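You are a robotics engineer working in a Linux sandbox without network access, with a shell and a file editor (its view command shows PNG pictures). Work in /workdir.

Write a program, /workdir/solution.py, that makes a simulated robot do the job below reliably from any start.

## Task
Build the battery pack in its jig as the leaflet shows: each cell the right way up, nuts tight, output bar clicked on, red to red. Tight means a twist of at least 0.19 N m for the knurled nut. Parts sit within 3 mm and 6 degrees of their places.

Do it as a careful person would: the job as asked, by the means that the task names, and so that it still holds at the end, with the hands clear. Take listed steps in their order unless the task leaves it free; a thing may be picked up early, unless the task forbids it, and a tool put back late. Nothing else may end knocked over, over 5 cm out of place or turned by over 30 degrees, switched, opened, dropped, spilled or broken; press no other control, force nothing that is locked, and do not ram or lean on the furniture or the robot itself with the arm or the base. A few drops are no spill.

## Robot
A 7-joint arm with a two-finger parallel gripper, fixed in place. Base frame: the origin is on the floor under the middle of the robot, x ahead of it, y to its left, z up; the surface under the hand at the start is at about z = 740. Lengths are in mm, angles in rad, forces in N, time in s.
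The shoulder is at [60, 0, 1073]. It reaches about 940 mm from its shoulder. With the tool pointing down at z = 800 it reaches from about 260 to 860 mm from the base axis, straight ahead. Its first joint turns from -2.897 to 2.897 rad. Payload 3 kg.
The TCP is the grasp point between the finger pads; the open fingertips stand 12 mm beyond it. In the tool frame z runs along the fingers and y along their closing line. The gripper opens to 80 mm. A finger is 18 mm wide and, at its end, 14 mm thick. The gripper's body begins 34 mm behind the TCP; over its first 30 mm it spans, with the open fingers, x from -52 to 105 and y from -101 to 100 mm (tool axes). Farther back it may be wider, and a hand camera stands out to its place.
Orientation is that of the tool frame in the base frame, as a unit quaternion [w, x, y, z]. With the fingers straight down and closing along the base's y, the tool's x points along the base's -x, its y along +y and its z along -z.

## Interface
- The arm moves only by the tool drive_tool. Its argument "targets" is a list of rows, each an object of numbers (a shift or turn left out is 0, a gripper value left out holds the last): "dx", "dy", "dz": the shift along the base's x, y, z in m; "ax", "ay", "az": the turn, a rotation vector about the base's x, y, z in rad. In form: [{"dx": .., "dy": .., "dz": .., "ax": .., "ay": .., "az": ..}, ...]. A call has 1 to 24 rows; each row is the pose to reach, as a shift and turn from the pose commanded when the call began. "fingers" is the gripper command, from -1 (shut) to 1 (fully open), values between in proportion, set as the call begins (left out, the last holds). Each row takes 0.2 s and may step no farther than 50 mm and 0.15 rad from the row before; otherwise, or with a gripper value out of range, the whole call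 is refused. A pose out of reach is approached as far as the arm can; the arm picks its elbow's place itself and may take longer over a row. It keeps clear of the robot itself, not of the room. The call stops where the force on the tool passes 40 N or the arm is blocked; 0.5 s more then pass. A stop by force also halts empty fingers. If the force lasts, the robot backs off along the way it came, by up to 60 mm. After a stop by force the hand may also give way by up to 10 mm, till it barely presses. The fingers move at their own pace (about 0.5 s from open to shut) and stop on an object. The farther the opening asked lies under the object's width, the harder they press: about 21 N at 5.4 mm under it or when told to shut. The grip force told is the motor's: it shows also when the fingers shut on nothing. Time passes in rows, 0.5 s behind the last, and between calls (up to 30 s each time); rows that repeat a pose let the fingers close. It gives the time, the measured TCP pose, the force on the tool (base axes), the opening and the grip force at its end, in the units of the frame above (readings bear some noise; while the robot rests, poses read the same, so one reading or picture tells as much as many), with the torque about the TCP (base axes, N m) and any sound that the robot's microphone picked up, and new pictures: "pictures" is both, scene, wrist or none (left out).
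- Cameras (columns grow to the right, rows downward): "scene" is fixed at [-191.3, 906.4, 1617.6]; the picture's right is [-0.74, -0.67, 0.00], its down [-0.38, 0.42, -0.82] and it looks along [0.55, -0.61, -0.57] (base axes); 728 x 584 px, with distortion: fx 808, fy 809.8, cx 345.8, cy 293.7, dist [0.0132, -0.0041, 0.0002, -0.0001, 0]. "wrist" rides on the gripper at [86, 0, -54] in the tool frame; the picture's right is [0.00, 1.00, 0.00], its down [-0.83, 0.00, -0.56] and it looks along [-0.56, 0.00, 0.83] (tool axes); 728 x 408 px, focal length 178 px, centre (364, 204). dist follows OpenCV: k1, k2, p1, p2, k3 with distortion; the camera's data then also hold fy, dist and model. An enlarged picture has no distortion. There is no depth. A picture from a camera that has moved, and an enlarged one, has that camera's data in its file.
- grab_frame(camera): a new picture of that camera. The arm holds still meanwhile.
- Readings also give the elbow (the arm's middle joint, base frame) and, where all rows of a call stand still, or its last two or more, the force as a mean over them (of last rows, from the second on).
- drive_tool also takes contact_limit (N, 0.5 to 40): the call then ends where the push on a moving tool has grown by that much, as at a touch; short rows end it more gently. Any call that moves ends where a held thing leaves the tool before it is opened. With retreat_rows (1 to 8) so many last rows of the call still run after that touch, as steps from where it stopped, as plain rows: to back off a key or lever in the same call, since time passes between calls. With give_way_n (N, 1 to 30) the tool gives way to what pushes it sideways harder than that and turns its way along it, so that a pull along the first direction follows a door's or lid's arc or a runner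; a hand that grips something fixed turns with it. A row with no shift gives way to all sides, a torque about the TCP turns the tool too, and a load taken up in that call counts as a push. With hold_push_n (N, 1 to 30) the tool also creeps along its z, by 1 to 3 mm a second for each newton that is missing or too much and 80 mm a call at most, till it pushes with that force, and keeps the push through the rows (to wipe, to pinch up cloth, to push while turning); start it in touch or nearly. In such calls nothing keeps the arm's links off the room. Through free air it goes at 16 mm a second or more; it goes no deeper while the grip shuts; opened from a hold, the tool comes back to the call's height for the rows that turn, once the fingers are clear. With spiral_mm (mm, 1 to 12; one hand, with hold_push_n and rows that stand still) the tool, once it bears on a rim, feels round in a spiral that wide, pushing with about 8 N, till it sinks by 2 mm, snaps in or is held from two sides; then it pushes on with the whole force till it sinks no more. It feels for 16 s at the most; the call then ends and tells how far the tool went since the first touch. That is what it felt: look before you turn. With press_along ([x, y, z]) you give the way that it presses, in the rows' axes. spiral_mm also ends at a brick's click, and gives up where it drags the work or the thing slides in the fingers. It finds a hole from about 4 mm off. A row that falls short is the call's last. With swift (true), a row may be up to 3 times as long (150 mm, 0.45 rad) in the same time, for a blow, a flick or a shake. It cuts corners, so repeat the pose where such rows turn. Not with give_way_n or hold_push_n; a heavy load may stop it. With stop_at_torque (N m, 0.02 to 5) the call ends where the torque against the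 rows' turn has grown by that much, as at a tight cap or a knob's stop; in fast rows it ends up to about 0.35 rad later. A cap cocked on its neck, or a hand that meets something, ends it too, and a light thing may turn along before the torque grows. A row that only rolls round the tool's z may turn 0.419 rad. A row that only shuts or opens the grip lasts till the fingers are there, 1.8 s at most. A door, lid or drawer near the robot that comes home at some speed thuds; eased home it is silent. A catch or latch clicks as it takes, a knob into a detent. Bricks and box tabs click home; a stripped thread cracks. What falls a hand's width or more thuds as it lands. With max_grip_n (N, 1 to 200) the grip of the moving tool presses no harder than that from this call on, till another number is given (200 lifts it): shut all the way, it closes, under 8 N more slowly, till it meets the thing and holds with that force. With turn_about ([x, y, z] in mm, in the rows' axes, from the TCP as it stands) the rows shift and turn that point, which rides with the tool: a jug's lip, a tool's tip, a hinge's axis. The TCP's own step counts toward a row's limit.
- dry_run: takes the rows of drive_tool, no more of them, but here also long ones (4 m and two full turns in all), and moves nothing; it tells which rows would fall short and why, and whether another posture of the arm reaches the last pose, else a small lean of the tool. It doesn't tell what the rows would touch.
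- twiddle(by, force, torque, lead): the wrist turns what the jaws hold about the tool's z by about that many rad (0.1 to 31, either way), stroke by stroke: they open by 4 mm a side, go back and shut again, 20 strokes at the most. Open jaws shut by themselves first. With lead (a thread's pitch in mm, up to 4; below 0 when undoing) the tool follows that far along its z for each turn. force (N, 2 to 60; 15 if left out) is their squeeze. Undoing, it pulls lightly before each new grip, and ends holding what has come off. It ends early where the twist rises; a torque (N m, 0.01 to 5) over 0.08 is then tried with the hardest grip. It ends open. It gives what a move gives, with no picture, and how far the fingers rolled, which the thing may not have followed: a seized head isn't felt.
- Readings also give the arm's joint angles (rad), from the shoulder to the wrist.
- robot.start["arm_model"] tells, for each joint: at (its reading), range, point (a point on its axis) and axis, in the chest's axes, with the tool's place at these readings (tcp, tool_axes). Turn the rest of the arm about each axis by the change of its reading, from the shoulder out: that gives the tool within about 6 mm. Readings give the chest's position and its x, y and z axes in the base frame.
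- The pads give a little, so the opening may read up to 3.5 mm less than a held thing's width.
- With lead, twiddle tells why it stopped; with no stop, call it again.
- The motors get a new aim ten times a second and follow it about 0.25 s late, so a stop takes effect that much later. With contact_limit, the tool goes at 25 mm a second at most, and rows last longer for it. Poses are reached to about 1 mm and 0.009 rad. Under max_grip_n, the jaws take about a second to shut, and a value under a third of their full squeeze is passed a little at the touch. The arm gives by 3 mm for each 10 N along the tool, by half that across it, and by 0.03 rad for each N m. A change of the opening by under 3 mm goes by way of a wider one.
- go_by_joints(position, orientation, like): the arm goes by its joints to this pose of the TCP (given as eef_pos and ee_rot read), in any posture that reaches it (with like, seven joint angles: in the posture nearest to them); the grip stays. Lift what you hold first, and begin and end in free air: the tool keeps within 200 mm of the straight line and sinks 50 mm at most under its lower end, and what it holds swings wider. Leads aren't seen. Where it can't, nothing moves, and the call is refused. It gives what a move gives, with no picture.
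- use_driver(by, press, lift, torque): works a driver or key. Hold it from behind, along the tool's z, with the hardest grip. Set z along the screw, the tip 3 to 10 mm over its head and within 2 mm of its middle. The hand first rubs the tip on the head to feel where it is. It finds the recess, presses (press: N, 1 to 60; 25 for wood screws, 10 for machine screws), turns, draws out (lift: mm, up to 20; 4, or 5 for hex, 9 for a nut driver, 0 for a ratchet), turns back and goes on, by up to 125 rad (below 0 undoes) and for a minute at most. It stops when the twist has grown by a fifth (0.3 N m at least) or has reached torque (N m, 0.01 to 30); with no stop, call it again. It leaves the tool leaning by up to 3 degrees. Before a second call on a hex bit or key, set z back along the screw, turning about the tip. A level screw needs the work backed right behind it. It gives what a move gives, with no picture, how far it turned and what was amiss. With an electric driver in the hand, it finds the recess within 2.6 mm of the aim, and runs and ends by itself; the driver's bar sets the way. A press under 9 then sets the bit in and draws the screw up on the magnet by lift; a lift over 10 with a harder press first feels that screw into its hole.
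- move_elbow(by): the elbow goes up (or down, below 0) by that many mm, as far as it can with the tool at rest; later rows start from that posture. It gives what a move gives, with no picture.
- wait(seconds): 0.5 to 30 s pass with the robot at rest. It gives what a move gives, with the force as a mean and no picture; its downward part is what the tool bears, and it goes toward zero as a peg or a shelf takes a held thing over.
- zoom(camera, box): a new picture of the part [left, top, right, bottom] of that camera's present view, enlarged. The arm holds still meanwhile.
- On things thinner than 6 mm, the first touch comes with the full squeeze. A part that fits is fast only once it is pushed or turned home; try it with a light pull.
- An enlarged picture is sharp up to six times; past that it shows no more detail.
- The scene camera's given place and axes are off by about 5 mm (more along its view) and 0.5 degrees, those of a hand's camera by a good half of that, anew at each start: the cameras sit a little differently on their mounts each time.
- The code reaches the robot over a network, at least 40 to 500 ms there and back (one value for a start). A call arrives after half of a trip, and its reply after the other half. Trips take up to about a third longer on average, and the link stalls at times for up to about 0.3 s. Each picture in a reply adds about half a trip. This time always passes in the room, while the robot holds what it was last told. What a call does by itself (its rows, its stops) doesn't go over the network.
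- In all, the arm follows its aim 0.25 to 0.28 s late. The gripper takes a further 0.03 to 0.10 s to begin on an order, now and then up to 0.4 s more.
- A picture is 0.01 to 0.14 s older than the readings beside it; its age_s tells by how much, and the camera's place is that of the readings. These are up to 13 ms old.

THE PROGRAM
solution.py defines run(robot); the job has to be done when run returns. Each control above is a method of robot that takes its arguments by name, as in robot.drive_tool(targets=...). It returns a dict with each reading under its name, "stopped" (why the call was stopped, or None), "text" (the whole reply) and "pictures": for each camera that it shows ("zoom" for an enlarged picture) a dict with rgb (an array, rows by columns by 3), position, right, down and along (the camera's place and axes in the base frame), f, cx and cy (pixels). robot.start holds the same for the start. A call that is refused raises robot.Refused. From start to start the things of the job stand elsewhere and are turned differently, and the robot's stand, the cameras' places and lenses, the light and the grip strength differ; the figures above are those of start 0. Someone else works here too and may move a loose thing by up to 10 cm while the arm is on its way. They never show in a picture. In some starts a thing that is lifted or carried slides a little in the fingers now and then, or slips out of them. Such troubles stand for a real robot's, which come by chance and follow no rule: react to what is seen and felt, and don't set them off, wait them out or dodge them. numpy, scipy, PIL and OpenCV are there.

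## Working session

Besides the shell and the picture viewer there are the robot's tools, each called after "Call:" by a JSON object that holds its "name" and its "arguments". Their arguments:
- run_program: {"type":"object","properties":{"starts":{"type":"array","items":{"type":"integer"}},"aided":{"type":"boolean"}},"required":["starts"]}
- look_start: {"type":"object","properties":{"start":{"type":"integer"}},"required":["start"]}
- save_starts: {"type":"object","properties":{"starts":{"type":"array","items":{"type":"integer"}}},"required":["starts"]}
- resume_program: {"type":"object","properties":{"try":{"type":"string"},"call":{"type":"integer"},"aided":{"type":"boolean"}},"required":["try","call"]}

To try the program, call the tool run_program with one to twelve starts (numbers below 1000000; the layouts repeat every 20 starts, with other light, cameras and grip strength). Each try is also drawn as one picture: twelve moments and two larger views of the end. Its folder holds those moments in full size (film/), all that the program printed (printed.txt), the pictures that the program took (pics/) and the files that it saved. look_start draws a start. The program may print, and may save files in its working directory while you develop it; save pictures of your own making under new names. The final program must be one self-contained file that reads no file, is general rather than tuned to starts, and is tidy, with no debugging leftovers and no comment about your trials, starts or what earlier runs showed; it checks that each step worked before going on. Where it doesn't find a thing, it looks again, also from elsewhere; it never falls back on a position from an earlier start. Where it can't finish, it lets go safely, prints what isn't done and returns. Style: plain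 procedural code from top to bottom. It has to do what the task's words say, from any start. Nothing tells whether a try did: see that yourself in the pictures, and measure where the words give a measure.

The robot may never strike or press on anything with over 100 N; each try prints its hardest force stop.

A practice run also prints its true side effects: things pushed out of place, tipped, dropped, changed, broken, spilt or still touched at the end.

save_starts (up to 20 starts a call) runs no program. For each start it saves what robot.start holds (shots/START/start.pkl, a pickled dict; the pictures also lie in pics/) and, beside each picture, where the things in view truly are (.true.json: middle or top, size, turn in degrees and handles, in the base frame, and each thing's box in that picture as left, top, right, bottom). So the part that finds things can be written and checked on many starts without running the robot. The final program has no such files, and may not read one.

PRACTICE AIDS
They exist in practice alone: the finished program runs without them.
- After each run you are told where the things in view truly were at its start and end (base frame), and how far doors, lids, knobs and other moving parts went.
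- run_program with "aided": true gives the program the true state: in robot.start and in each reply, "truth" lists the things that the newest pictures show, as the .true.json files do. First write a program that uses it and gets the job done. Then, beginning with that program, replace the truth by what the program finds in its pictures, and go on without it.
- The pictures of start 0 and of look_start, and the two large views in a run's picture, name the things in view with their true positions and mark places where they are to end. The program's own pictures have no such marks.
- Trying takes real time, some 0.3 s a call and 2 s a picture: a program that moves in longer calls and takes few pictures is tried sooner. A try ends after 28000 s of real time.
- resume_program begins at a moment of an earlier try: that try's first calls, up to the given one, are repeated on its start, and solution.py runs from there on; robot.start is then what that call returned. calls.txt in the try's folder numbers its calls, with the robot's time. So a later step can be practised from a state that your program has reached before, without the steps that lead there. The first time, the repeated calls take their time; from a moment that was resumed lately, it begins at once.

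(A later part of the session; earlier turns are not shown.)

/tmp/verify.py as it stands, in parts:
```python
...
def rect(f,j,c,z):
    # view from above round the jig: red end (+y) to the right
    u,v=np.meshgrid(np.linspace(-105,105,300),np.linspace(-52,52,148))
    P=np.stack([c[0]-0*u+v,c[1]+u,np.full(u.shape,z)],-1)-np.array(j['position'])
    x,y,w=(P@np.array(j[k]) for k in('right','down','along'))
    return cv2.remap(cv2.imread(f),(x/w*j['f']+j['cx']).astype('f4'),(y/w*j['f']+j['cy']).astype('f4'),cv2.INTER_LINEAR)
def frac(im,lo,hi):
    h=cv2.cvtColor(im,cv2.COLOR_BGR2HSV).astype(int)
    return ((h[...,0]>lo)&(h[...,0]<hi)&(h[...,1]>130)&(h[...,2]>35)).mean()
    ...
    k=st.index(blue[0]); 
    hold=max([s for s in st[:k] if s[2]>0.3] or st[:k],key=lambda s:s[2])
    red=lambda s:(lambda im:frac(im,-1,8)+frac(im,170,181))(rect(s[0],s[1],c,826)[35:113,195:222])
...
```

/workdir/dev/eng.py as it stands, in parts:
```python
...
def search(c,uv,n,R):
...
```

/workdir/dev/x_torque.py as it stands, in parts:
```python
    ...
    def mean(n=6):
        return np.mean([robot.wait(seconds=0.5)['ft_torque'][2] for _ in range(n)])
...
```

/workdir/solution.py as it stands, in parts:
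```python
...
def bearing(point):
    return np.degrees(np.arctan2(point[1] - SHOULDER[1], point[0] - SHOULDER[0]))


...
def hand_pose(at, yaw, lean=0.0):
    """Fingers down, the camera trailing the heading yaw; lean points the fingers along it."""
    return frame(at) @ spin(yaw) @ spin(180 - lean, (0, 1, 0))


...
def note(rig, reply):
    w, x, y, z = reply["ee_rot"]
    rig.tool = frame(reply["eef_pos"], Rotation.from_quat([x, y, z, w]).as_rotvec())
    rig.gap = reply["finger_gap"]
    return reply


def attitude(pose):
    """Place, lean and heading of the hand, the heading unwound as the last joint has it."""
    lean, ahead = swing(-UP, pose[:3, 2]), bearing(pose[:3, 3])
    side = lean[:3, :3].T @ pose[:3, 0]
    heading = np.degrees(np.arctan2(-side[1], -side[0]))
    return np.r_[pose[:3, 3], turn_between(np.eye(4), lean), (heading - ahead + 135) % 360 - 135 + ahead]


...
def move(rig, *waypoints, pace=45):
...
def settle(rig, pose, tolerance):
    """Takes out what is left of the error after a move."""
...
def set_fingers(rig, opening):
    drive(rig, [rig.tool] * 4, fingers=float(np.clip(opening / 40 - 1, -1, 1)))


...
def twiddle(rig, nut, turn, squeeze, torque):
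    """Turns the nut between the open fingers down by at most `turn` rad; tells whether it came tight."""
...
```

View /tmp/v33.png

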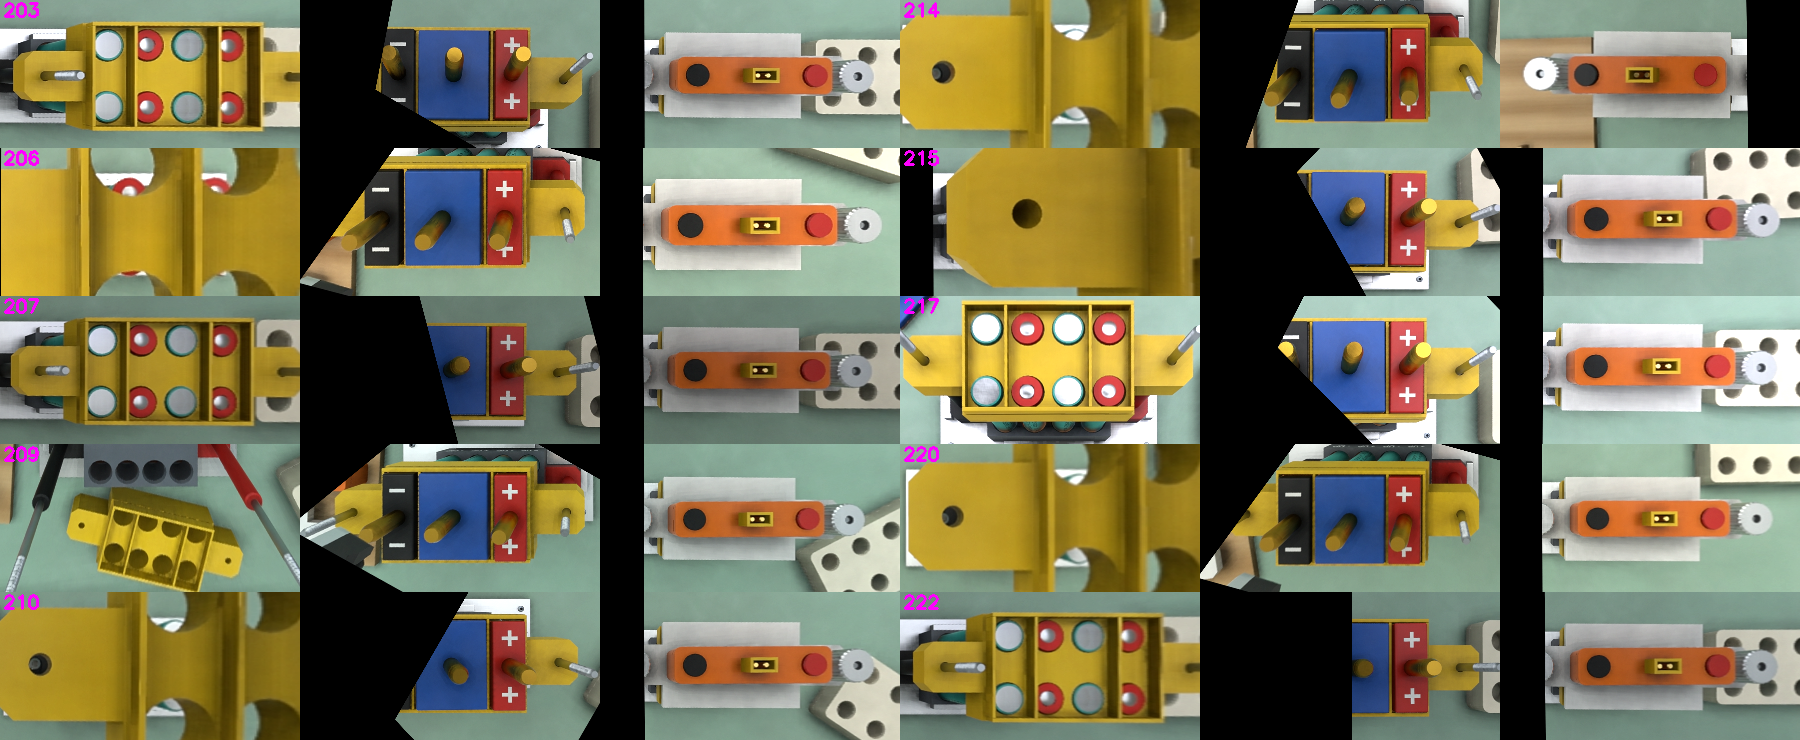

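```bash
cd /workdir; python3 - <<'E'
s=open('/tmp/verify.py').read()
s=s.replace("hold=max([s for s in st[:k] if s[2]>0.3] or st[:k],key=lambda s:s[2])",
"""def sc(s):
        im=rect(s[0],s[1],c,815)
        green=frac(im[60:88,80:220],17,33)
        h=cv2.cvtColor(im,cv2.COLOR_BGR2HSV).astype(int)
        yel=(h[...,0]>17)&(h[...,0]<33)&(h[...,1]>130)
        spots=[yel[int(74+y*1.42)-7:int(74+y*1.42)+7,int(150+x*1.42)-7:int(150+x*1.42)+7].mean() for x in(-40.5,-13.5,13.5,40.5) for y in(-21,21)]
        return green-np.mean(spots)-(im[30:118,70:230].max(2)==0).mean()
    hold=max(st[:k],key=sc)""")
open('/tmp/verify.py','w').write(s)
E
python3 /tmp/verify.py /tmp/vall.png runs/030_start* runs/033_start*
```

```text
(no output)
```

View /tmp/vall.png

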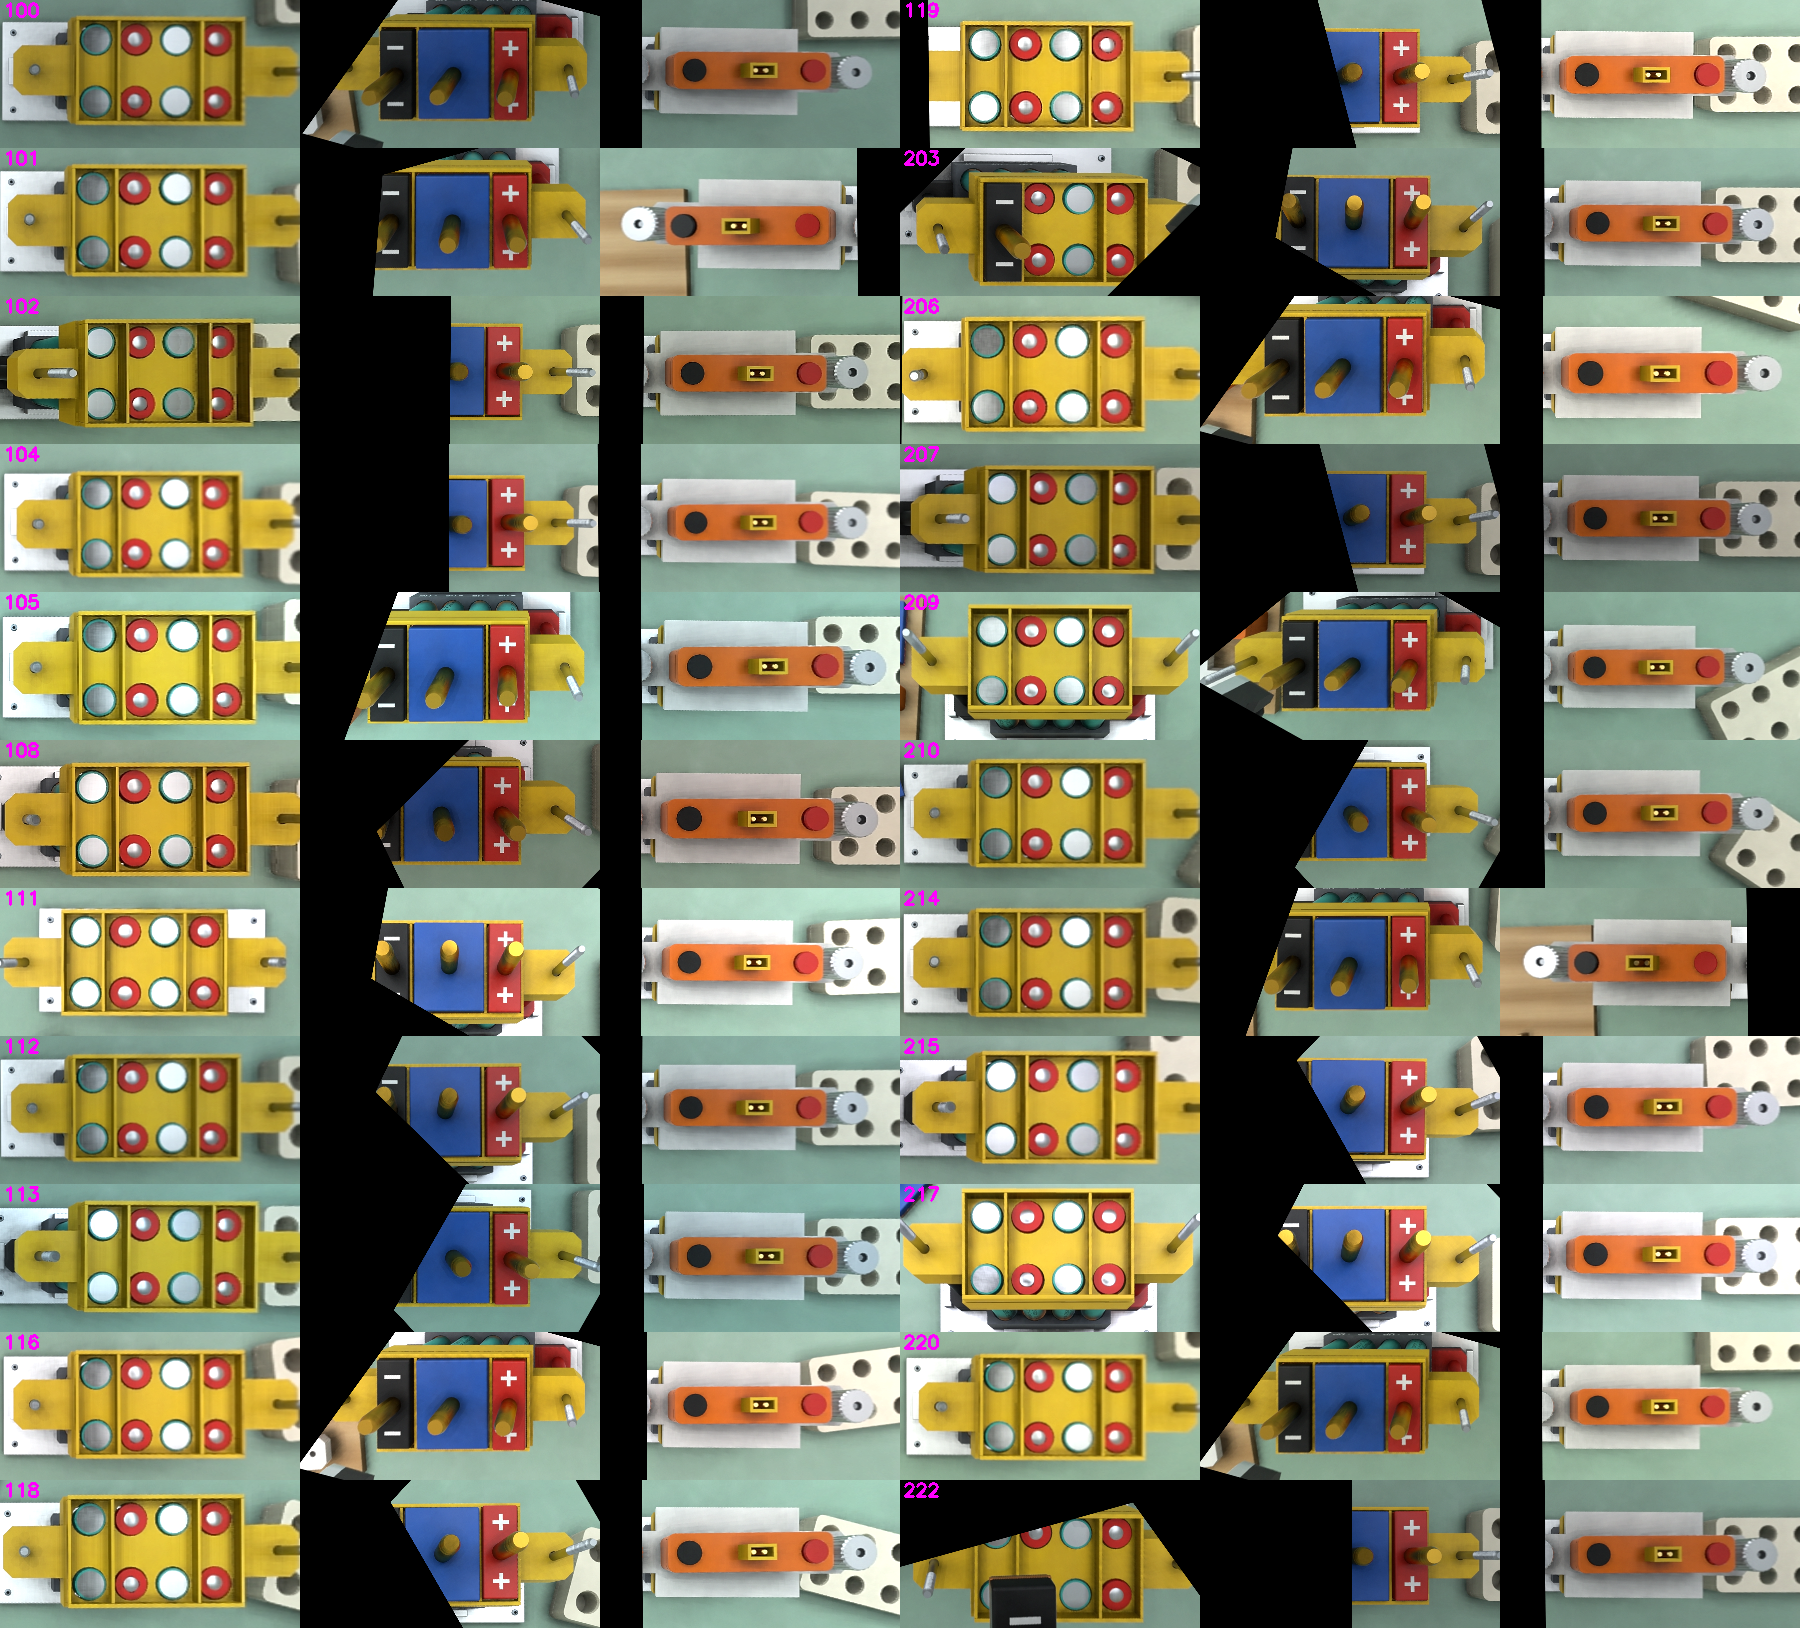

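```bash
cd /workdir; for s in 206 214 217 209; do echo "== $s"; grep -v 'drive_tool$' runs/033_start$s/calls.txt | awk 'NF>3{printf "%s:%d:%s ", $1,$2,substr($4,1,1)} END{print ""}'; done
```

```text
== 206
2:4:g 4:5:z 6:8:z 8:11:z 10:15:z 12:17:z 14:20:z 16:26:z 19:32:z 21:38:z 23:44:z 25:50:z 28:69:z 30:73:z 32:77:z 39:90:z 48:107:z 50:110:z 52:114:z 54:118:z 61:133:z 70:151:z 72:155:z 74:158:z 76:164:z 83:177:z 93:196:z 95:200:z 97:203:z 99:208:z 105:222:z 115:240:z 117:243:z 119:246:z 121:251:z 127:262:z 136:280:z 138:283:z 140:286:z 142:291:z 149:305:z 156:321:z 158:324:z 160:327:z 162:332:z 169:346:z 182:368:z 184:371:z 186:375:z 188:379:z 196:395:z 208:416:z 210:419:z 212:422:z 214:429:z 221:441:z 231:459:z 234:466:z 236:470:z 238:473:z 245:486:z 257:504:z 259:507:z 261:510:z 263:515:z 270:528:z 279:542:z 281:548:z 283:551:z 285:554:z 291:568:z 300:582:z 302:586:z 304:590:z 306:595:z 313:609:z 322:624:z 325:631:z 327:634:z 329:638:z 333:646:z 335:649:z 337:656:g 339:658:z 341:660:z 343:664:z 345:667:z 347:670:z 349:673:z 351:680:z 353:684:z 355:688:z 361:700:z 374:719:z 378:725:z 379:789:t 380:789:z 383:853:t 384:853:z 387:862:g 389:867:z 391:871:z 393:874:z 401:891:z 409:904:z 413:910:z 414:974:t 415:974:z 417:1038:t 418:1038:z 419:1074:t 420:1075:z 422:1088:t 423:1088:z 426:1094:g 430:1101:z 431:1129:t 432:1130:z 433:1142:t 434:1142:z 437:1148:g 441:1155:z 444:1169:t 445:1169:z 448:1176:g 450:1181:z 452:1184:z 454:1190:z 461:1202:z 473:1221:z 
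== 214
2:4:g 4:6:z 6:8:z 8:12:z 10:16:z 12:18:z 14:21:z 16:26:z 19:33:z 22:40:z 25:47:z 27:53:z 30:74:z 32:77:z 35:83:z 42:96:z 53:117:z 55:121:z 57:124:z 59:129:z 67:145:z 77:165:z 79:168:z 81:171:z 83:176:z 92:192:z 107:216:z 109:220:z 111:224:z 113:228:z 120:242:z 133:265:z 135:269:z 137:272:z 139:277:z 146:291:z 160:315:z 162:318:z 164:322:z 167:327:z 175:344:z 189:367:z 191:372:z 193:375:z 195:380:z 202:394:z 215:417:z 217:421:z 219:424:z 221:429:z 230:448:z 232:451:z 234:455:g 236:457:z 238:459:z 240:463:z 242:467:z 244:470:z 246:473:z 248:506:z 250:510:z 253:516:z 260:530:z 272:551:z 274:555:z 276:559:z 279:566:z 286:580:z 297:600:z 300:607:z 302:611:z 305:615:z 317:636:z 329:655:z 332:664:z 334:667:z 337:672:z 346:688:z 348:692:z 350:697:g 352:699:z 354:701:z 356:705:z 358:709:z 360:711:z 362:715:z 364:744:z 366:747:z 368:751:z 379:770:z 381:773:z 383:778:g 385:781:z 387:783:z 389:787:z 391:791:z 393:793:z 395:796:z 397:806:z 399:809:z 402:814:z 410:830:z 412:833:z 414:838:g 416:841:z 418:844:z 420:848:z 422:851:z 424:854:z 426:857:z 428:873:z 430:876:z 433:881:z 442:900:z 450:914:z 453:924:z 455:927:z 459:933:z 466:948:z 480:969:z 482:973:z 484:977:z 487:984:z 494:998:z 508:1020:z 511:1027:z 513:1031:z 516:1035:z 522:1048:z 533:1064:z 539:1073:z 545:1141:t 546:1141:z 547:1202:t 548:1202:z 551:1211:g 553:1217:z 555:1220:z 557:1225:z 566:1243:z 579:1263:z 584:1270:z 591:1340:t 592:1340:z 595:1403:t 596:1403:z 597:1440:t 598:1440:z 599:1452:t 600:1453:z 603:1459:g 610:1469:z 615:1503:t 616:1504:z 618:1517:t 619:1517:z 622:1523:g 627:1531:z 629:1546:t 630:1546:z 633:1553:g 635:1558:z 637:1562:z 640:1567:z 647:1582:z 660:1602:z 
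== 217
2:2:g 4:4:z 6:6:z 8:9:z 10:12:z 12:14:z 14:17:z 16:22:z 19:29:z 21:34:z 23:40:z 25:45:z 28:72:z 30:75:z 32:80:z 40:92:z 53:113:z 55:116:z 57:119:z 59:123:z 66:137:z 75:154:z 77:159:z 79:162:z 81:166:z 88:176:z 91:183:z 97:197:z 99:200:z 101:204:z 109:217:z 118:234:z 120:237:z 122:240:z 124:243:z 130:253:z 133:263:z 140:278:z 142:281:z 144:286:z 150:298:z 159:315:z 161:318:z 163:321:z 165:325:z 172:338:z 180:354:z 182:356:z 184:359:z 186:364:z 193:376:z 203:394:z 205:398:z 207:401:z 209:405:z 216:419:z 229:439:z 231:443:z 233:446:z 235:451:z 243:462:z 245:465:z 251:476:z 253:479:z 256:485:z 263:498:z 273:516:z 275:520:z 277:523:z 279:527:z 287:545:z 296:561:z 299:571:z 301:574:z 303:577:z 312:593:z 325:610:z 328:617:z 330:620:z 333:624:z 341:638:z 354:655:z 356:658:z 358:661:z 360:665:z 362:668:z 364:671:z 372:686:z 386:704:z 389:712:z 391:715:z 393:721:z 400:733:z 411:749:z 414:756:z 416:759:z 418:765:z 420:768:z 422:773:g 424:775:z 426:777:z 428:780:z 430:784:z 432:785:z 434:788:z 436:802:z 438:805:z 441:813:z 450:833:z 457:844:z 462:850:z 463:912:t 464:912:z 467:973:t 468:973:z 471:982:g 473:986:z 475:989:z 477:992:z 486:1008:z 494:1020:z 498:1026:z 505:1093:t 506:1093:z 509:1155:t 510:1155:z 512:1210:t 513:1210:z 515:1269:t 516:1269:z 521:1321:t 522:1321:z 528:1383:t 529:1383:z 531:1452:t 532:1453:z 534:1511:t 535:1512:z 538:1518:g 543:1525:z 545:1573:t 546:1573:z 547:1623:t 548:1623:z 550:1670:t 551:1670:z 555:1731:t 556:1731:z 557:1779:t 558:1779:z 560:1850:t 561:1850:z 562:1863:t 563:1863:z 567:1905:t 568:1905:z 571:1911:g 576:1918:z 579:1966:t 580:1966:z 582:2012:t 583:2012:z 586:2058:t 587:2058:z 589:2106:t 590:2106:z 592:2163:t 593:2163:z 600:2226:t 601:2226:z 603:2299:t 604:2299:z 607:2306:g 609:2311:z 611:2313:z 613:2319:z 621:2332:z 633:2349:z 
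== 209
2:3:g 4:4:z 6:6:z 8:10:z 10:13:z 12:15:z 14:18:z 16:23:z 19:30:z 21:36:z 24:42:z 26:48:z 29:69:z 31:72:z 33:77:z 41:90:z 55:113:z 57:117:z 59:120:z 61:125:z 68:140:z 78:158:z 80:161:z 82:165:z 84:169:z 91:182:z 99:198:z 101:202:z 103:205:z 105:209:z 112:223:z 126:246:z 128:249:z 130:252:z 133:258:z 141:276:z 154:297:z 157:304:z 159:307:z 161:312:z 168:325:z 177:342:z 179:347:z 181:350:z 183:354:z 190:368:z 201:387:z 203:391:z 205:395:z 208:400:z 215:414:z 229:437:z 231:440:z 233:443:z 236:454:z 244:473:z 246:476:z 248:480:g 250:482:z 252:484:z 254:488:z 256:491:z 258:494:z 260:496:z 262:507:z 264:510:z 268:521:z 274:532:z 287:553:z 290:563:z 292:566:z 294:570:z 302:585:z 316:605:z 319:613:z 321:616:z 323:619:z 329:631:z 341:648:z 343:650:z 345:653:z 347:659:z 349:662:z 351:665:z 357:678:z 371:705:z 373:709:z 375:712:z 377:718:z 384:731:z 398:750:z 401:758:z 403:761:z 405:764:z 413:778:z 422:791:z 426:797:z 428:860:t 429:860:z 431:921:t 432:921:z 435:929:g 437:935:z 439:938:z 442:944:z 449:959:z 458:972:z 463:979:z 464:1042:t 465:1042:z 467:1112:t 468:1112:z 474:1188:t 475:1188:z 479:1236:t 480:1236:z 482:1267:t 483:1267:z 486:1273:g 492:1282:z 496:1314:t 497:1314:z 504:1379:t 505:1379:z 507:1447:t 508:1447:z 510:1495:t 511:1495:z 513:1563:t 514:1563:z 517:1624:t 518:1625:z 520:1671:t 521:1672:z 523:1717:t 524:1717:z 526:1764:t 527:1764:z 529:1804:t 530:1804:z 533:1811:g 538:1818:z 540:1889:t 541:1889:z 544:1896:g 546:1901:z 548:1904:z 550:1910:z 557:1922:z 565:1935:z 
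```

```bash
cd /workdir; python3 - <<'E'
from PIL import Image, ImageDraw
import glob,os
want=[(206,325),(206,327),(206,329),(206,351),(206,355),(217,414),(217,416),(217,436),(214,337),(214,366),(214,399),(214,430)]
W,H=364,204
im=Image.new('RGB',(W*4,H*3))
for i,(s,w) in enumerate(want):
    calls=[l.split() for l in open(f'runs/033_start{s}/calls.txt') if l.strip()]
    z=[c for c in calls if len(c)>3 and c[3]=='zoom']
    fs=sorted(glob.glob(f'runs/033_start{s}/pics/*_zoom.png'),key=lambda f:int(os.path.basename(f).split('_')[0]))
    k=[int(c[0]) for c in z].index(w)
    p=Image.open(fs[k]).convert('RGB').resize((W,H))
    ImageDraw.Draw(p).text((4,4),f"{s} call {w} t={z[k][1]}",fill=(255,0,255))
    im.paste(p,((i%4)*W,(i//4)*H))
im.save('/tmp/m.png')
E
grep -h -i "twiddle\|twist" runs/029_*/printed.txt | sed 's/[0-9]\+\.[0-9]\+/#/g; s/[0-9]\+/#/g' | sort | uniq -c | sort -rn | head -12 | cut -c1-260; echo; grep -i "twiddle\|twist" runs/029_*/printed.txt | grep -v "torque asked" | grep "N m" | head -12 | cut -c1-260; ls dev
```

```text
     10 calls # pictures # clock # real # cpu # {'drive_tool': #, 'go_by_joints': #, 'zoom': #, 'twiddle': #}

base.py
cal1.npy
cal1.py
cal2.py
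collect_motion.py
crop.py
data
debug.py
eng.py
f_black.png
f_blue.png
f_cellm.png
f_cellp.png
f_lid.png
f_nut.png
f_out.png
f_red.png
f_upper.png
fin_a.png
fin_b.png
final_030.py
geo.py
geo2.py
ld.py
m1.png
m2.png
m3.png
make.sh
mont.py
rv.py
src
src_022
src_028
src_029
sub.py
sv.py
t_cal.py
t_dbg.py
t_dims.py
t_fall.py
t_find.py
t_hand.py
t_hunt.py
t_lab.py
t_leaf.py
t_nudge.py
t_nutflip.py
t_out.py
t_pin.py
t_pin2.py
t_pin3.py
t_pin4.py
t_plan.py
t_rigs.py
t_rings.py
t_side.py
t_survey.py
t_vis.py
tr.py
util.py
x_curve.py
x_drop.py
x_leaf.py
x_pull.py
x_torque.py
x_torque_run.py
```

View /tmp/m.png

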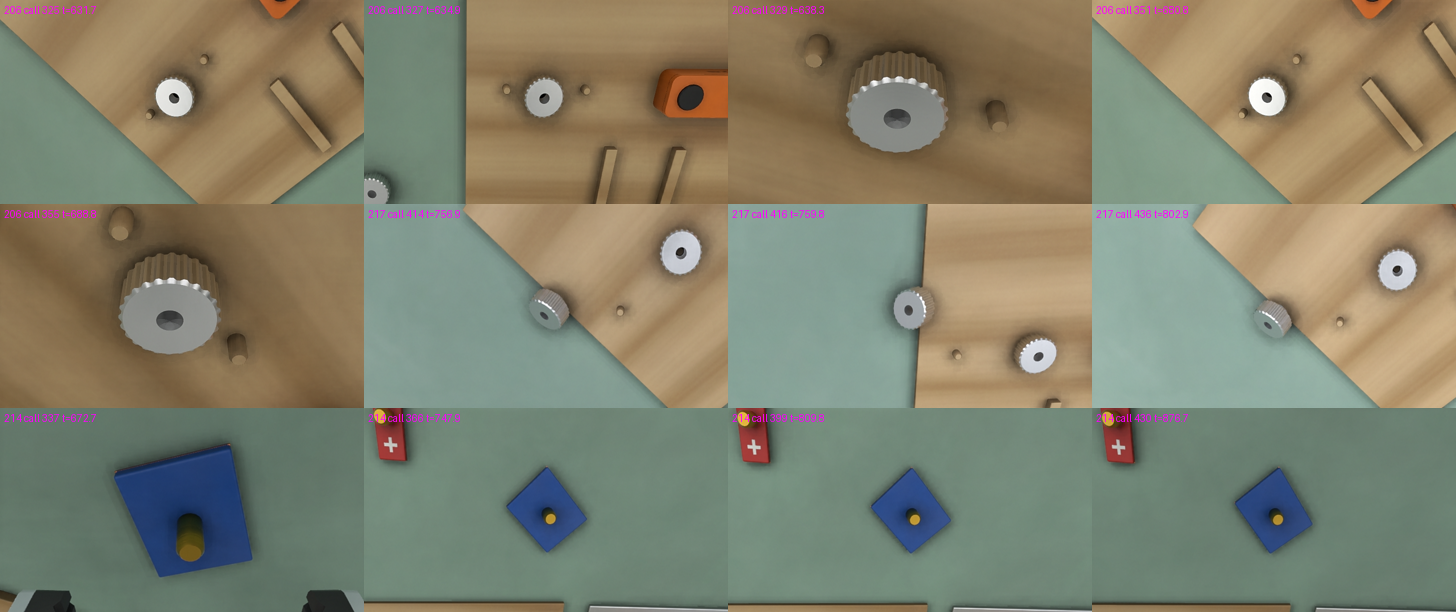

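```bash
cd /workdir; cat dev/x_torque.py | head -40; grep -n -i "twid" dev/debug.py | head; ls runs/029_start66 | head; grep -h "N m\|torque asked\|tight" runs/02[0-9]_*/printed.txt runs/02[0-9]_*/*.log runs/02[0-9]_*/log.txt 2>/dev/null | sed 's/[0-9]\+\.[0-9]\+/#/g; s/[0-9]\+/#/g' | sort | uniq -c | sort -rn | head -8 | cut -c1-240
```

```text
def torque_test(rig, robot, jig, way, steps=14):
    def nuts():
        T = robot.grab_frame(camera='wrist')['truth']
        return sorted([(t['centre'], t['yaw']) for t in T if t['name'] == 'knurled nut'], key=lambda t: t[0][1])
    def mean(n=6):
        return np.mean([robot.wait(seconds=0.5)['ft_torque'][2] for _ in range(n)])
    travel(rig, hand_pose((*jig, 1000), 0)); set_fingers(rig, 80)
    N = nuts(); print('nuts', N)
    for c, yaw in N:
        top = np.array([c[0], c[1], 846.7]); hand = hand_pose(top, bearing(top) + 45)
        travel(rig, raised(hand, 25)); set_fingers(rig, 37); settle(rig, raised(hand, 25), 0.7); feel(rig, hand, 5, pace=4); settle(rig, hand, 0.5)
        zero = mean(14)
        set_fingers(rig, 0); r = note(rig, robot.wait(seconds=1)); start = rig.tool; out = []
        print('undo' if way > 0 else 'tighten', 'grip', r['grasp_force'], 'gap', r['finger_gap'], f'zero {zero:.3f} shut {mean():.3f}')
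        for k in range(steps):
            r = note(rig, robot.drive_tool(targets=[{'az': way * 0.05 * j / 3} for j in (1, 2, 3)]))
            y = min(nuts(), key=lambda t: abs(t[0][1] - c[1]))[1]
            out.append(f'{np.degrees(turn_between(start, rig.tool)[2]):.0f}/{(y - yaw + 180) % 360 - 180:.0f}:{mean() - zero:.2f}')
        print(' '.join(out))
        set_fingers(rig, 37); feel(rig, raised(rig.tool, 25), 10, pace=5)
65:_wrap('twiddle', lambda rig, r, *a: r)
calls.txt
film
film.png
fits.pkl
log.txt
pics
printed.txt
solution.py
     17 [# #s]     . twidd # {'by': #, 'force': #, 'torque': #, 'lead': #} [#, #, #] F [#, #, #] gap # fingers rolled: #|strokes: #|stopped: the twist at the wrist rose to the torque asked for
     15 [# #s]     . twidd # {'by': #, 'force': #, 'torque': #, 'lead': #} [#, #, #] F [#, #, -#] gap # fingers rolled: #|strokes: #|stopped: the twist at the wrist rose to the torque asked for
     12 [# #s]     . twidd # {'by': #, 'force': #, 'torque': #, 'lead': #} [#, #, #] F [#, -#, #] gap # fingers rolled: #|strokes: #|stopped: the twist at the wrist rose to the torque asked for
     11 [# #s]     . twidd # {'by': #, 'force': #, 'torque': #, 'lead': #} [#, #, #] F [-#, #, #] gap # fingers rolled: #|strokes: #|stopped: the twist at the wrist rose to the torque asked for
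     10 [# #s]     . twidd # {'by': #, 'force': #, 'torque': #, 'lead': #} [#, #, #] F [#, -#, -#] gap # fingers rolled: #|strokes: #|stopped: the twist at the wrist rose to the torque asked for
      9 [# #s]     . twidd # {'by': #, 'force': #, 'torque': #, 'lead': #} [#, #, #] F [-#, -#, #] gap # fingers rolled: #|strokes: #|stopped: the twist at the wrist rose to the torque asked for
      5 [# #s]     . twidd # {'by': #, 'force': #, 'torque': #, 'lead': #} [#, #, #] F [-#, -#, -#] gap # fingers rolled: #|strokes: #|stopped: the twist at the wrist rose to the torque asked for
      3 [# #s]     . twidd # {'by': #, 'force': #, 'torque': #, 'lead': #} [#, -#, #] F [#, #, -#] gap # fingers rolled: #|strokes: #|stopped: the twist at the wrist rose to the torque asked for
```

```bash
cd /workdir; grep -h " twidd " runs/*/log.txt | sed 's/.*strokes: [0-9]*//; s/[0-9]\+\.[0-9]\+/#/g' | sort | uniq -c | sort -rn | cut -c1-220; for d in runs/029_*; do echo -n "$d: "; grep " twidd " $d/log.txt | python3 -c "
import sys,re
o=[]
for l in sys.stdin:
    m=re.search(r\"'force': (\d+), 'torque': ([\d.]+)\",l); r=re.search(r'rolled: ([-\d.]+)',l)
    if m[1]=='60': o.append(f\"{float(m[2]):.2f}{'+' if 'asked' in l else '-'}\")
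print(' '.join(o))"; done; grep -h "grip " runs/*/printed.txt | grep -i "undo\|tighten" | head -5
```

```text
    133 
     97 |stopped: the twist at the wrist rose to the torque asked for
      1 |stopped: it turns too hard, or the strokes slip, at about # N m
runs/029_start61: 0.30+ 0.30+ 0.30+ 0.30+ 0.30+
runs/029_start63: 0.30+ 0.30+ 0.30+ 0.30+ 0.30+
runs/029_start66: 0.30+ 0.30+ 0.30+ 0.30+ 0.30+
runs/029_start67: 0.30+ 0.30- 0.30+ 0.30+ 0.30+ 0.30- 0.30+
runs/029_start69: 0.30+ 0.30+ 0.30+ 0.30+ 0.30+
runs/029_start70: 0.30+ 0.30+ 0.30+ 0.30+ 0.30+
runs/029_start73: 0.30+ 0.30+ 0.30+ 0.30- 0.30- 0.30+ 0.30- 0.30- 0.30- 0.30- 0.30- 0.28- 0.26+
runs/029_start74: 0.30+ 0.30+ 0.30+ 0.30+ 0.30+
runs/029_start75: 0.30+ 0.30+ 0.30+ 0.30+ 0.30+
runs/029_start77: 0.30+ 0.30+ 0.30+ 0.30+ 0.30+
way undo grip 21.1 gap 23.9 zero 0.03 [0.02, 0.02, -0.04]
way undo grip 20.8 gap 24.3 zero 0.03 [-0.03, -0.02, -0.06]
tighten grip 20.9 gap 24.0 zero 0.009 shut -0.020
tighten grip 21.5 gap 24.4 zero -0.004 shut 0.022
```

```bash
cd /workdir; cp dev/final_030.py solution.py; cat >> solution.py <<'E'


def run(robot):
    rig = SimpleNamespace(robot=robot, table=740.0, mount=np.eye(4), gain=None,
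                          things=[], held=None, nuts={}, failed=[], doubted=[])
    note(rig, robot.start)

    def nut():
        T = [t for t in robot.grab_frame(camera="wrist")["truth"] if "nut" in t["name"]]
        t = min(T, key=lambda t: abs(t["centre"][1] - rig.tool[1, 3]))
        return t["centre"], t["yaw"]

    def brief(r):
        return [l for l in r["text"].splitlines() if l.startswith(("fingers rolled", "strokes", "stopped"))], r["eef_pos"]

    def mean(n=6):
        return np.mean([robot.wait(seconds=0.5)["ft_torque"][2] for _ in range(n)])

    centre, yaw = nut()
    print("hand", rig.tool[:3, 3], "nut", centre, yaw)
    top = rig.tool[:3, 3].copy()
    for tq in (0.23, 0.23, 0.21, 0.21, 0.20):
        settle(rig, hand_pose(top, attitude(rig.tool)[6]), 0.6)
        r = note(rig, robot.twiddle(by=10.0, force=60, torque=tq, lead=1))
        print(tq, brief(r), nut())
    for dz in (0, -2.0, 3.0):
        hand = hand_pose(top + (0, 0, dz), bearing(top) + 45)
        move(rig, hand)
        settle(rig, hand, 0.5)
        zero = mean(12)
        set_fingers(rig, 0)
        r = note(rig, robot.wait(seconds=1))
        out = []
        for k in range(10):
            note(rig, robot.drive_tool(targets=[{"az": -0.06 * j / 3} for j in (1, 2, 3)]))
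            out.append(f"{mean(5) - zero:.2f}")
        print("dz", dz, "grip", r["grasp_force"], "gap", r["finger_gap"], " ".join(out), nut())
        set_fingers(rig, 37)
E
```

```text
(no output)
```

Call:
{"name": "resume_program", "arguments": {"try": "033_start209", "call": 525, "aided": true}}

```text
start 209: the program ran to its end; ended at 2107 s after 259 calls; force stops 0; side effects: none; picture: runs/034_start209/film.png
truly, at the start (base frame, mm): lithium cell middle [454.0, 410.0, 775.0], turned -118.0 degrees; lithium cell middle [659.0, 325.0, 780.0], turned -63.0 degrees; lithium cell middle [587.0, 341.0, 780.0], turned -63.0 degrees; lithium cell middle [616.0, 409.0, 780.0], turned -63.0 degrees; lithium cell middle [448.0, 121.0, 775.0], turned -59.0 degrees; lithium cell middle [637.0, 367.0, 780.0], turned -63.0 degrees; lithium cell middle [609.0, 299.0, 780.0], turned -63.0 degrees; lithium cell middle [680.0, 283.0, 780.0], turned -63.0 degrees; upper holder middle [685.0, 87.0, 749.0], turned 76.0 degrees; red bus bar middle [380.0, -293.0, 753.0], turned -57.0 degrees; blue bus bar middle [495.0, -106.0, 759.0], turned -93.0 degrees; black bus bar middle [459.0, -183.0, 759.0], turned -8.0 degrees; pack lid middle [628.0, -193.0, 756.0], turned -93.0 degrees; knurled nut middle [555.0, -239.0, 753.0], turned -93.0 degrees; knurled nut middle [511.0, -371.0, 747.0], turned -20.0 degrees; output bar middle [561.0, -136.0, 760.0], turned -93.0 degrees
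truly, at the end (base frame, mm): lithium cell middle [550.0, 56.0, 785.0], turned -77.0 degrees; lithium cell middle [550.0, 110.0, 785.0], turned -62.0 degrees; lithium cell middle [550.0, 83.0, 785.0], turned 147.0 degrees; lithium cell middle [549.0, 29.0, 785.0], turned -73.0 degrees; upper holder middle [570.0, 70.0, 815.0], turned 90.0 degrees; red bus bar middle [571.0, 111.0, 833.0], turned -91.0 degrees; blue bus bar middle [570.0, 70.0, 833.0], turned -91.0 degrees; black bus bar middle [570.0, 30.0, 833.0], turned 90.0 degrees; pack lid middle [570.0, 70.0, 829.0], turned -90.0 degrees; knurled nut middle [570.0, -12.0, 839.0], turned -87.0 degrees; knurled nut middle [571.0, 152.0, 839.0], turned -80.0 degrees; output bar middle [561.0, -136.0, 760.0], turned -93.0 degrees; cell holder middle [570.0, 70.0, 796.0], turned -90.0 degrees; pack board middle [558.0, -194.0, 747.0], turned -93.0 degrees; leaflet middle [868.0, 64.0, 873.0], turned -91.0 degrees; cell stand middle [623.0, 333.0, 749.0], turned -63.0 degrees
hand [570.6 -12.2 846.6] nut [569.0, -12.0, 839.0] -87.0
0.23 (['fingers rolled: 1.414', 'strokes: 4', 'stopped: the twist at the wrist rose to the torque asked for'], [568.9, -12.0, 846.6]) ([569.0, -12.0, 839.0], -87.0)
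0.23 (['fingers rolled: 0.017', 'strokes: 2', 'stopped: the twist at the wrist rose to the torque asked for'], [569.8, -12.3, 847.1]) ([570.0, -12.0, 839.0], -87.0)
0.21 (['fingers rolled: 1.466', 'strokes: 3', 'stopped: the twist at the wrist rose to the torque asked for'], [569.3, -11.6, 847.0]) ([569.0, -12.0, 839.0], -87.0)
0.21 (['fingers rolled: 1.03', 'strokes: 4', 'stopped: the twist at the wrist rose to the torque asked for'], [570.3, -12.5, 846.3]) ([569.0, -12.0, 839.0], -87.0)
0.2 (['fingers rolled: 0.035', 'strokes: 2', 'stopped: the twist at the wrist rose to the torque asked for'], [570.4, -12.6, 846.4]) ([569.0, -12.0, 839.0], -87.0)
dz 0 grip 25.6 gap 24.0 0.17 0.10 0.04 0.05 -0.03 -0.08 -0.03 0.07 0.16 0.12 ([569.0, -12.0, 839.0], -87.0)
dz -2.0 grip 24.8 gap 24.2 0.17 0.11 0.04 0.01 -0.03 -0.07 -0.00 0.14 0.10 0.05 ([570.0, -12.0, 839.0], -87.0)
dz 3.0 grip 24.7 gap 23.9 0.14 0.11 -0.00 0.01 -0.02 -0.07 -0.01 0.11 0.14 0.08 ([570.0, -12.0, 839.0], -87.0)
```

```bash
cd /workdir; cp dev/final_030.py solution.py; cmp solution.py dev/final_030.py && echo restored
```

```text
restored
```

```bash
cd /workdir; cmp solution.py dev/final_030.py && cmp solution.py runs/033_start222/solution.py && echo "final file in place, same as run 033"; python3 -c "import ast;ast.parse(open('solution.py').read())" && grep -c "open(\|truth" solution.py; for f in $(grep -l "^tighten\|^way undo\|^undo" runs/*/printed.txt); do echo "== $f"; grep -A1 "^tighten\|^way undo\|^undo" $f | cut -c1-330 | head -8; done
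```

```text
final file in place, same as run 033
0
== runs/024_start24/printed.txt
way undo grip 21.1 gap 23.9 zero 0.03 [0.02, 0.02, -0.04]
0.004:-0.10 0.015:-0.14 0.029:-0.21 0.044:-0.13 0.050:-0.14 0.064:-0.11 0.078:-0.17 0.093:-0.18 0.099:-0.17 0.114:-0.20 0.127:-0.18 0.140:-0.16 0.145:-0.20 0.161:-0.12 0.174:-0.13 0.189:-0.13 0.193:-0.18 0.205:-0.14 0.219:-0.14 0.233:-0.11 0.249:-0.12 0.259:-0.15 0.272:-0.11 0.282:-0.12 0.297:-0.13 0.311:-0.09 0.321:-0.11 0.334:
way undo grip 20.8 gap 24.3 zero 0.03 [-0.03, -0.02, -0.06]
0.006:-0.12 0.019:-0.09 0.031:-0.08 0.045:-0.05 0.052:-0.08 0.068:-0.07 0.081:-0.07 0.091:-0.01 0.101:-0.06 0.123:-0.06 0.131:-0.05 0.140:-0.04 0.153:-0.01 0.163:-0.14 0.173:-0.14 0.187:-0.11 0.193:-0.21 0.208:-0.12 0.221:-0.18 0.232:-0.21 0.242:-0.24 0.252:-0.20 0.268:-0.28 0.278:-0.21 0.288:-0.22 0.302:-0.23 0.316:-0.17 0.326:
== runs/025_start24/printed.txt
tighten grip 20.9 gap 24.0 zero 0.009 shut -0.020
-3/0:0.08 -5/0:0.11 -8/-1:0.09 -11/-2:0.09 -14/-2:0.10 -17/-3:0.08 -20/-3:0.09 -23/-3:0.09 -25/-4:0.08 -28/-4:0.05 -32/-4:0.04 -34/-4:-0.01 -37/-4:0.06 -40/-4:0.08
tighten grip 21.5 gap 24.4 zero -0.004 shut 0.022
-3/0:0.12 -6/0:0.10 -8/0:0.08 -11/0:0.01 -14/0:-0.03 -17/0:0.09 -20/0:0.16 -22/0:0.14 -25/0:0.15 -28/0:0.14 -31/0:0.09 -34/-1:0.09 -37/-1:0.02 -40/-1:0.00
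```

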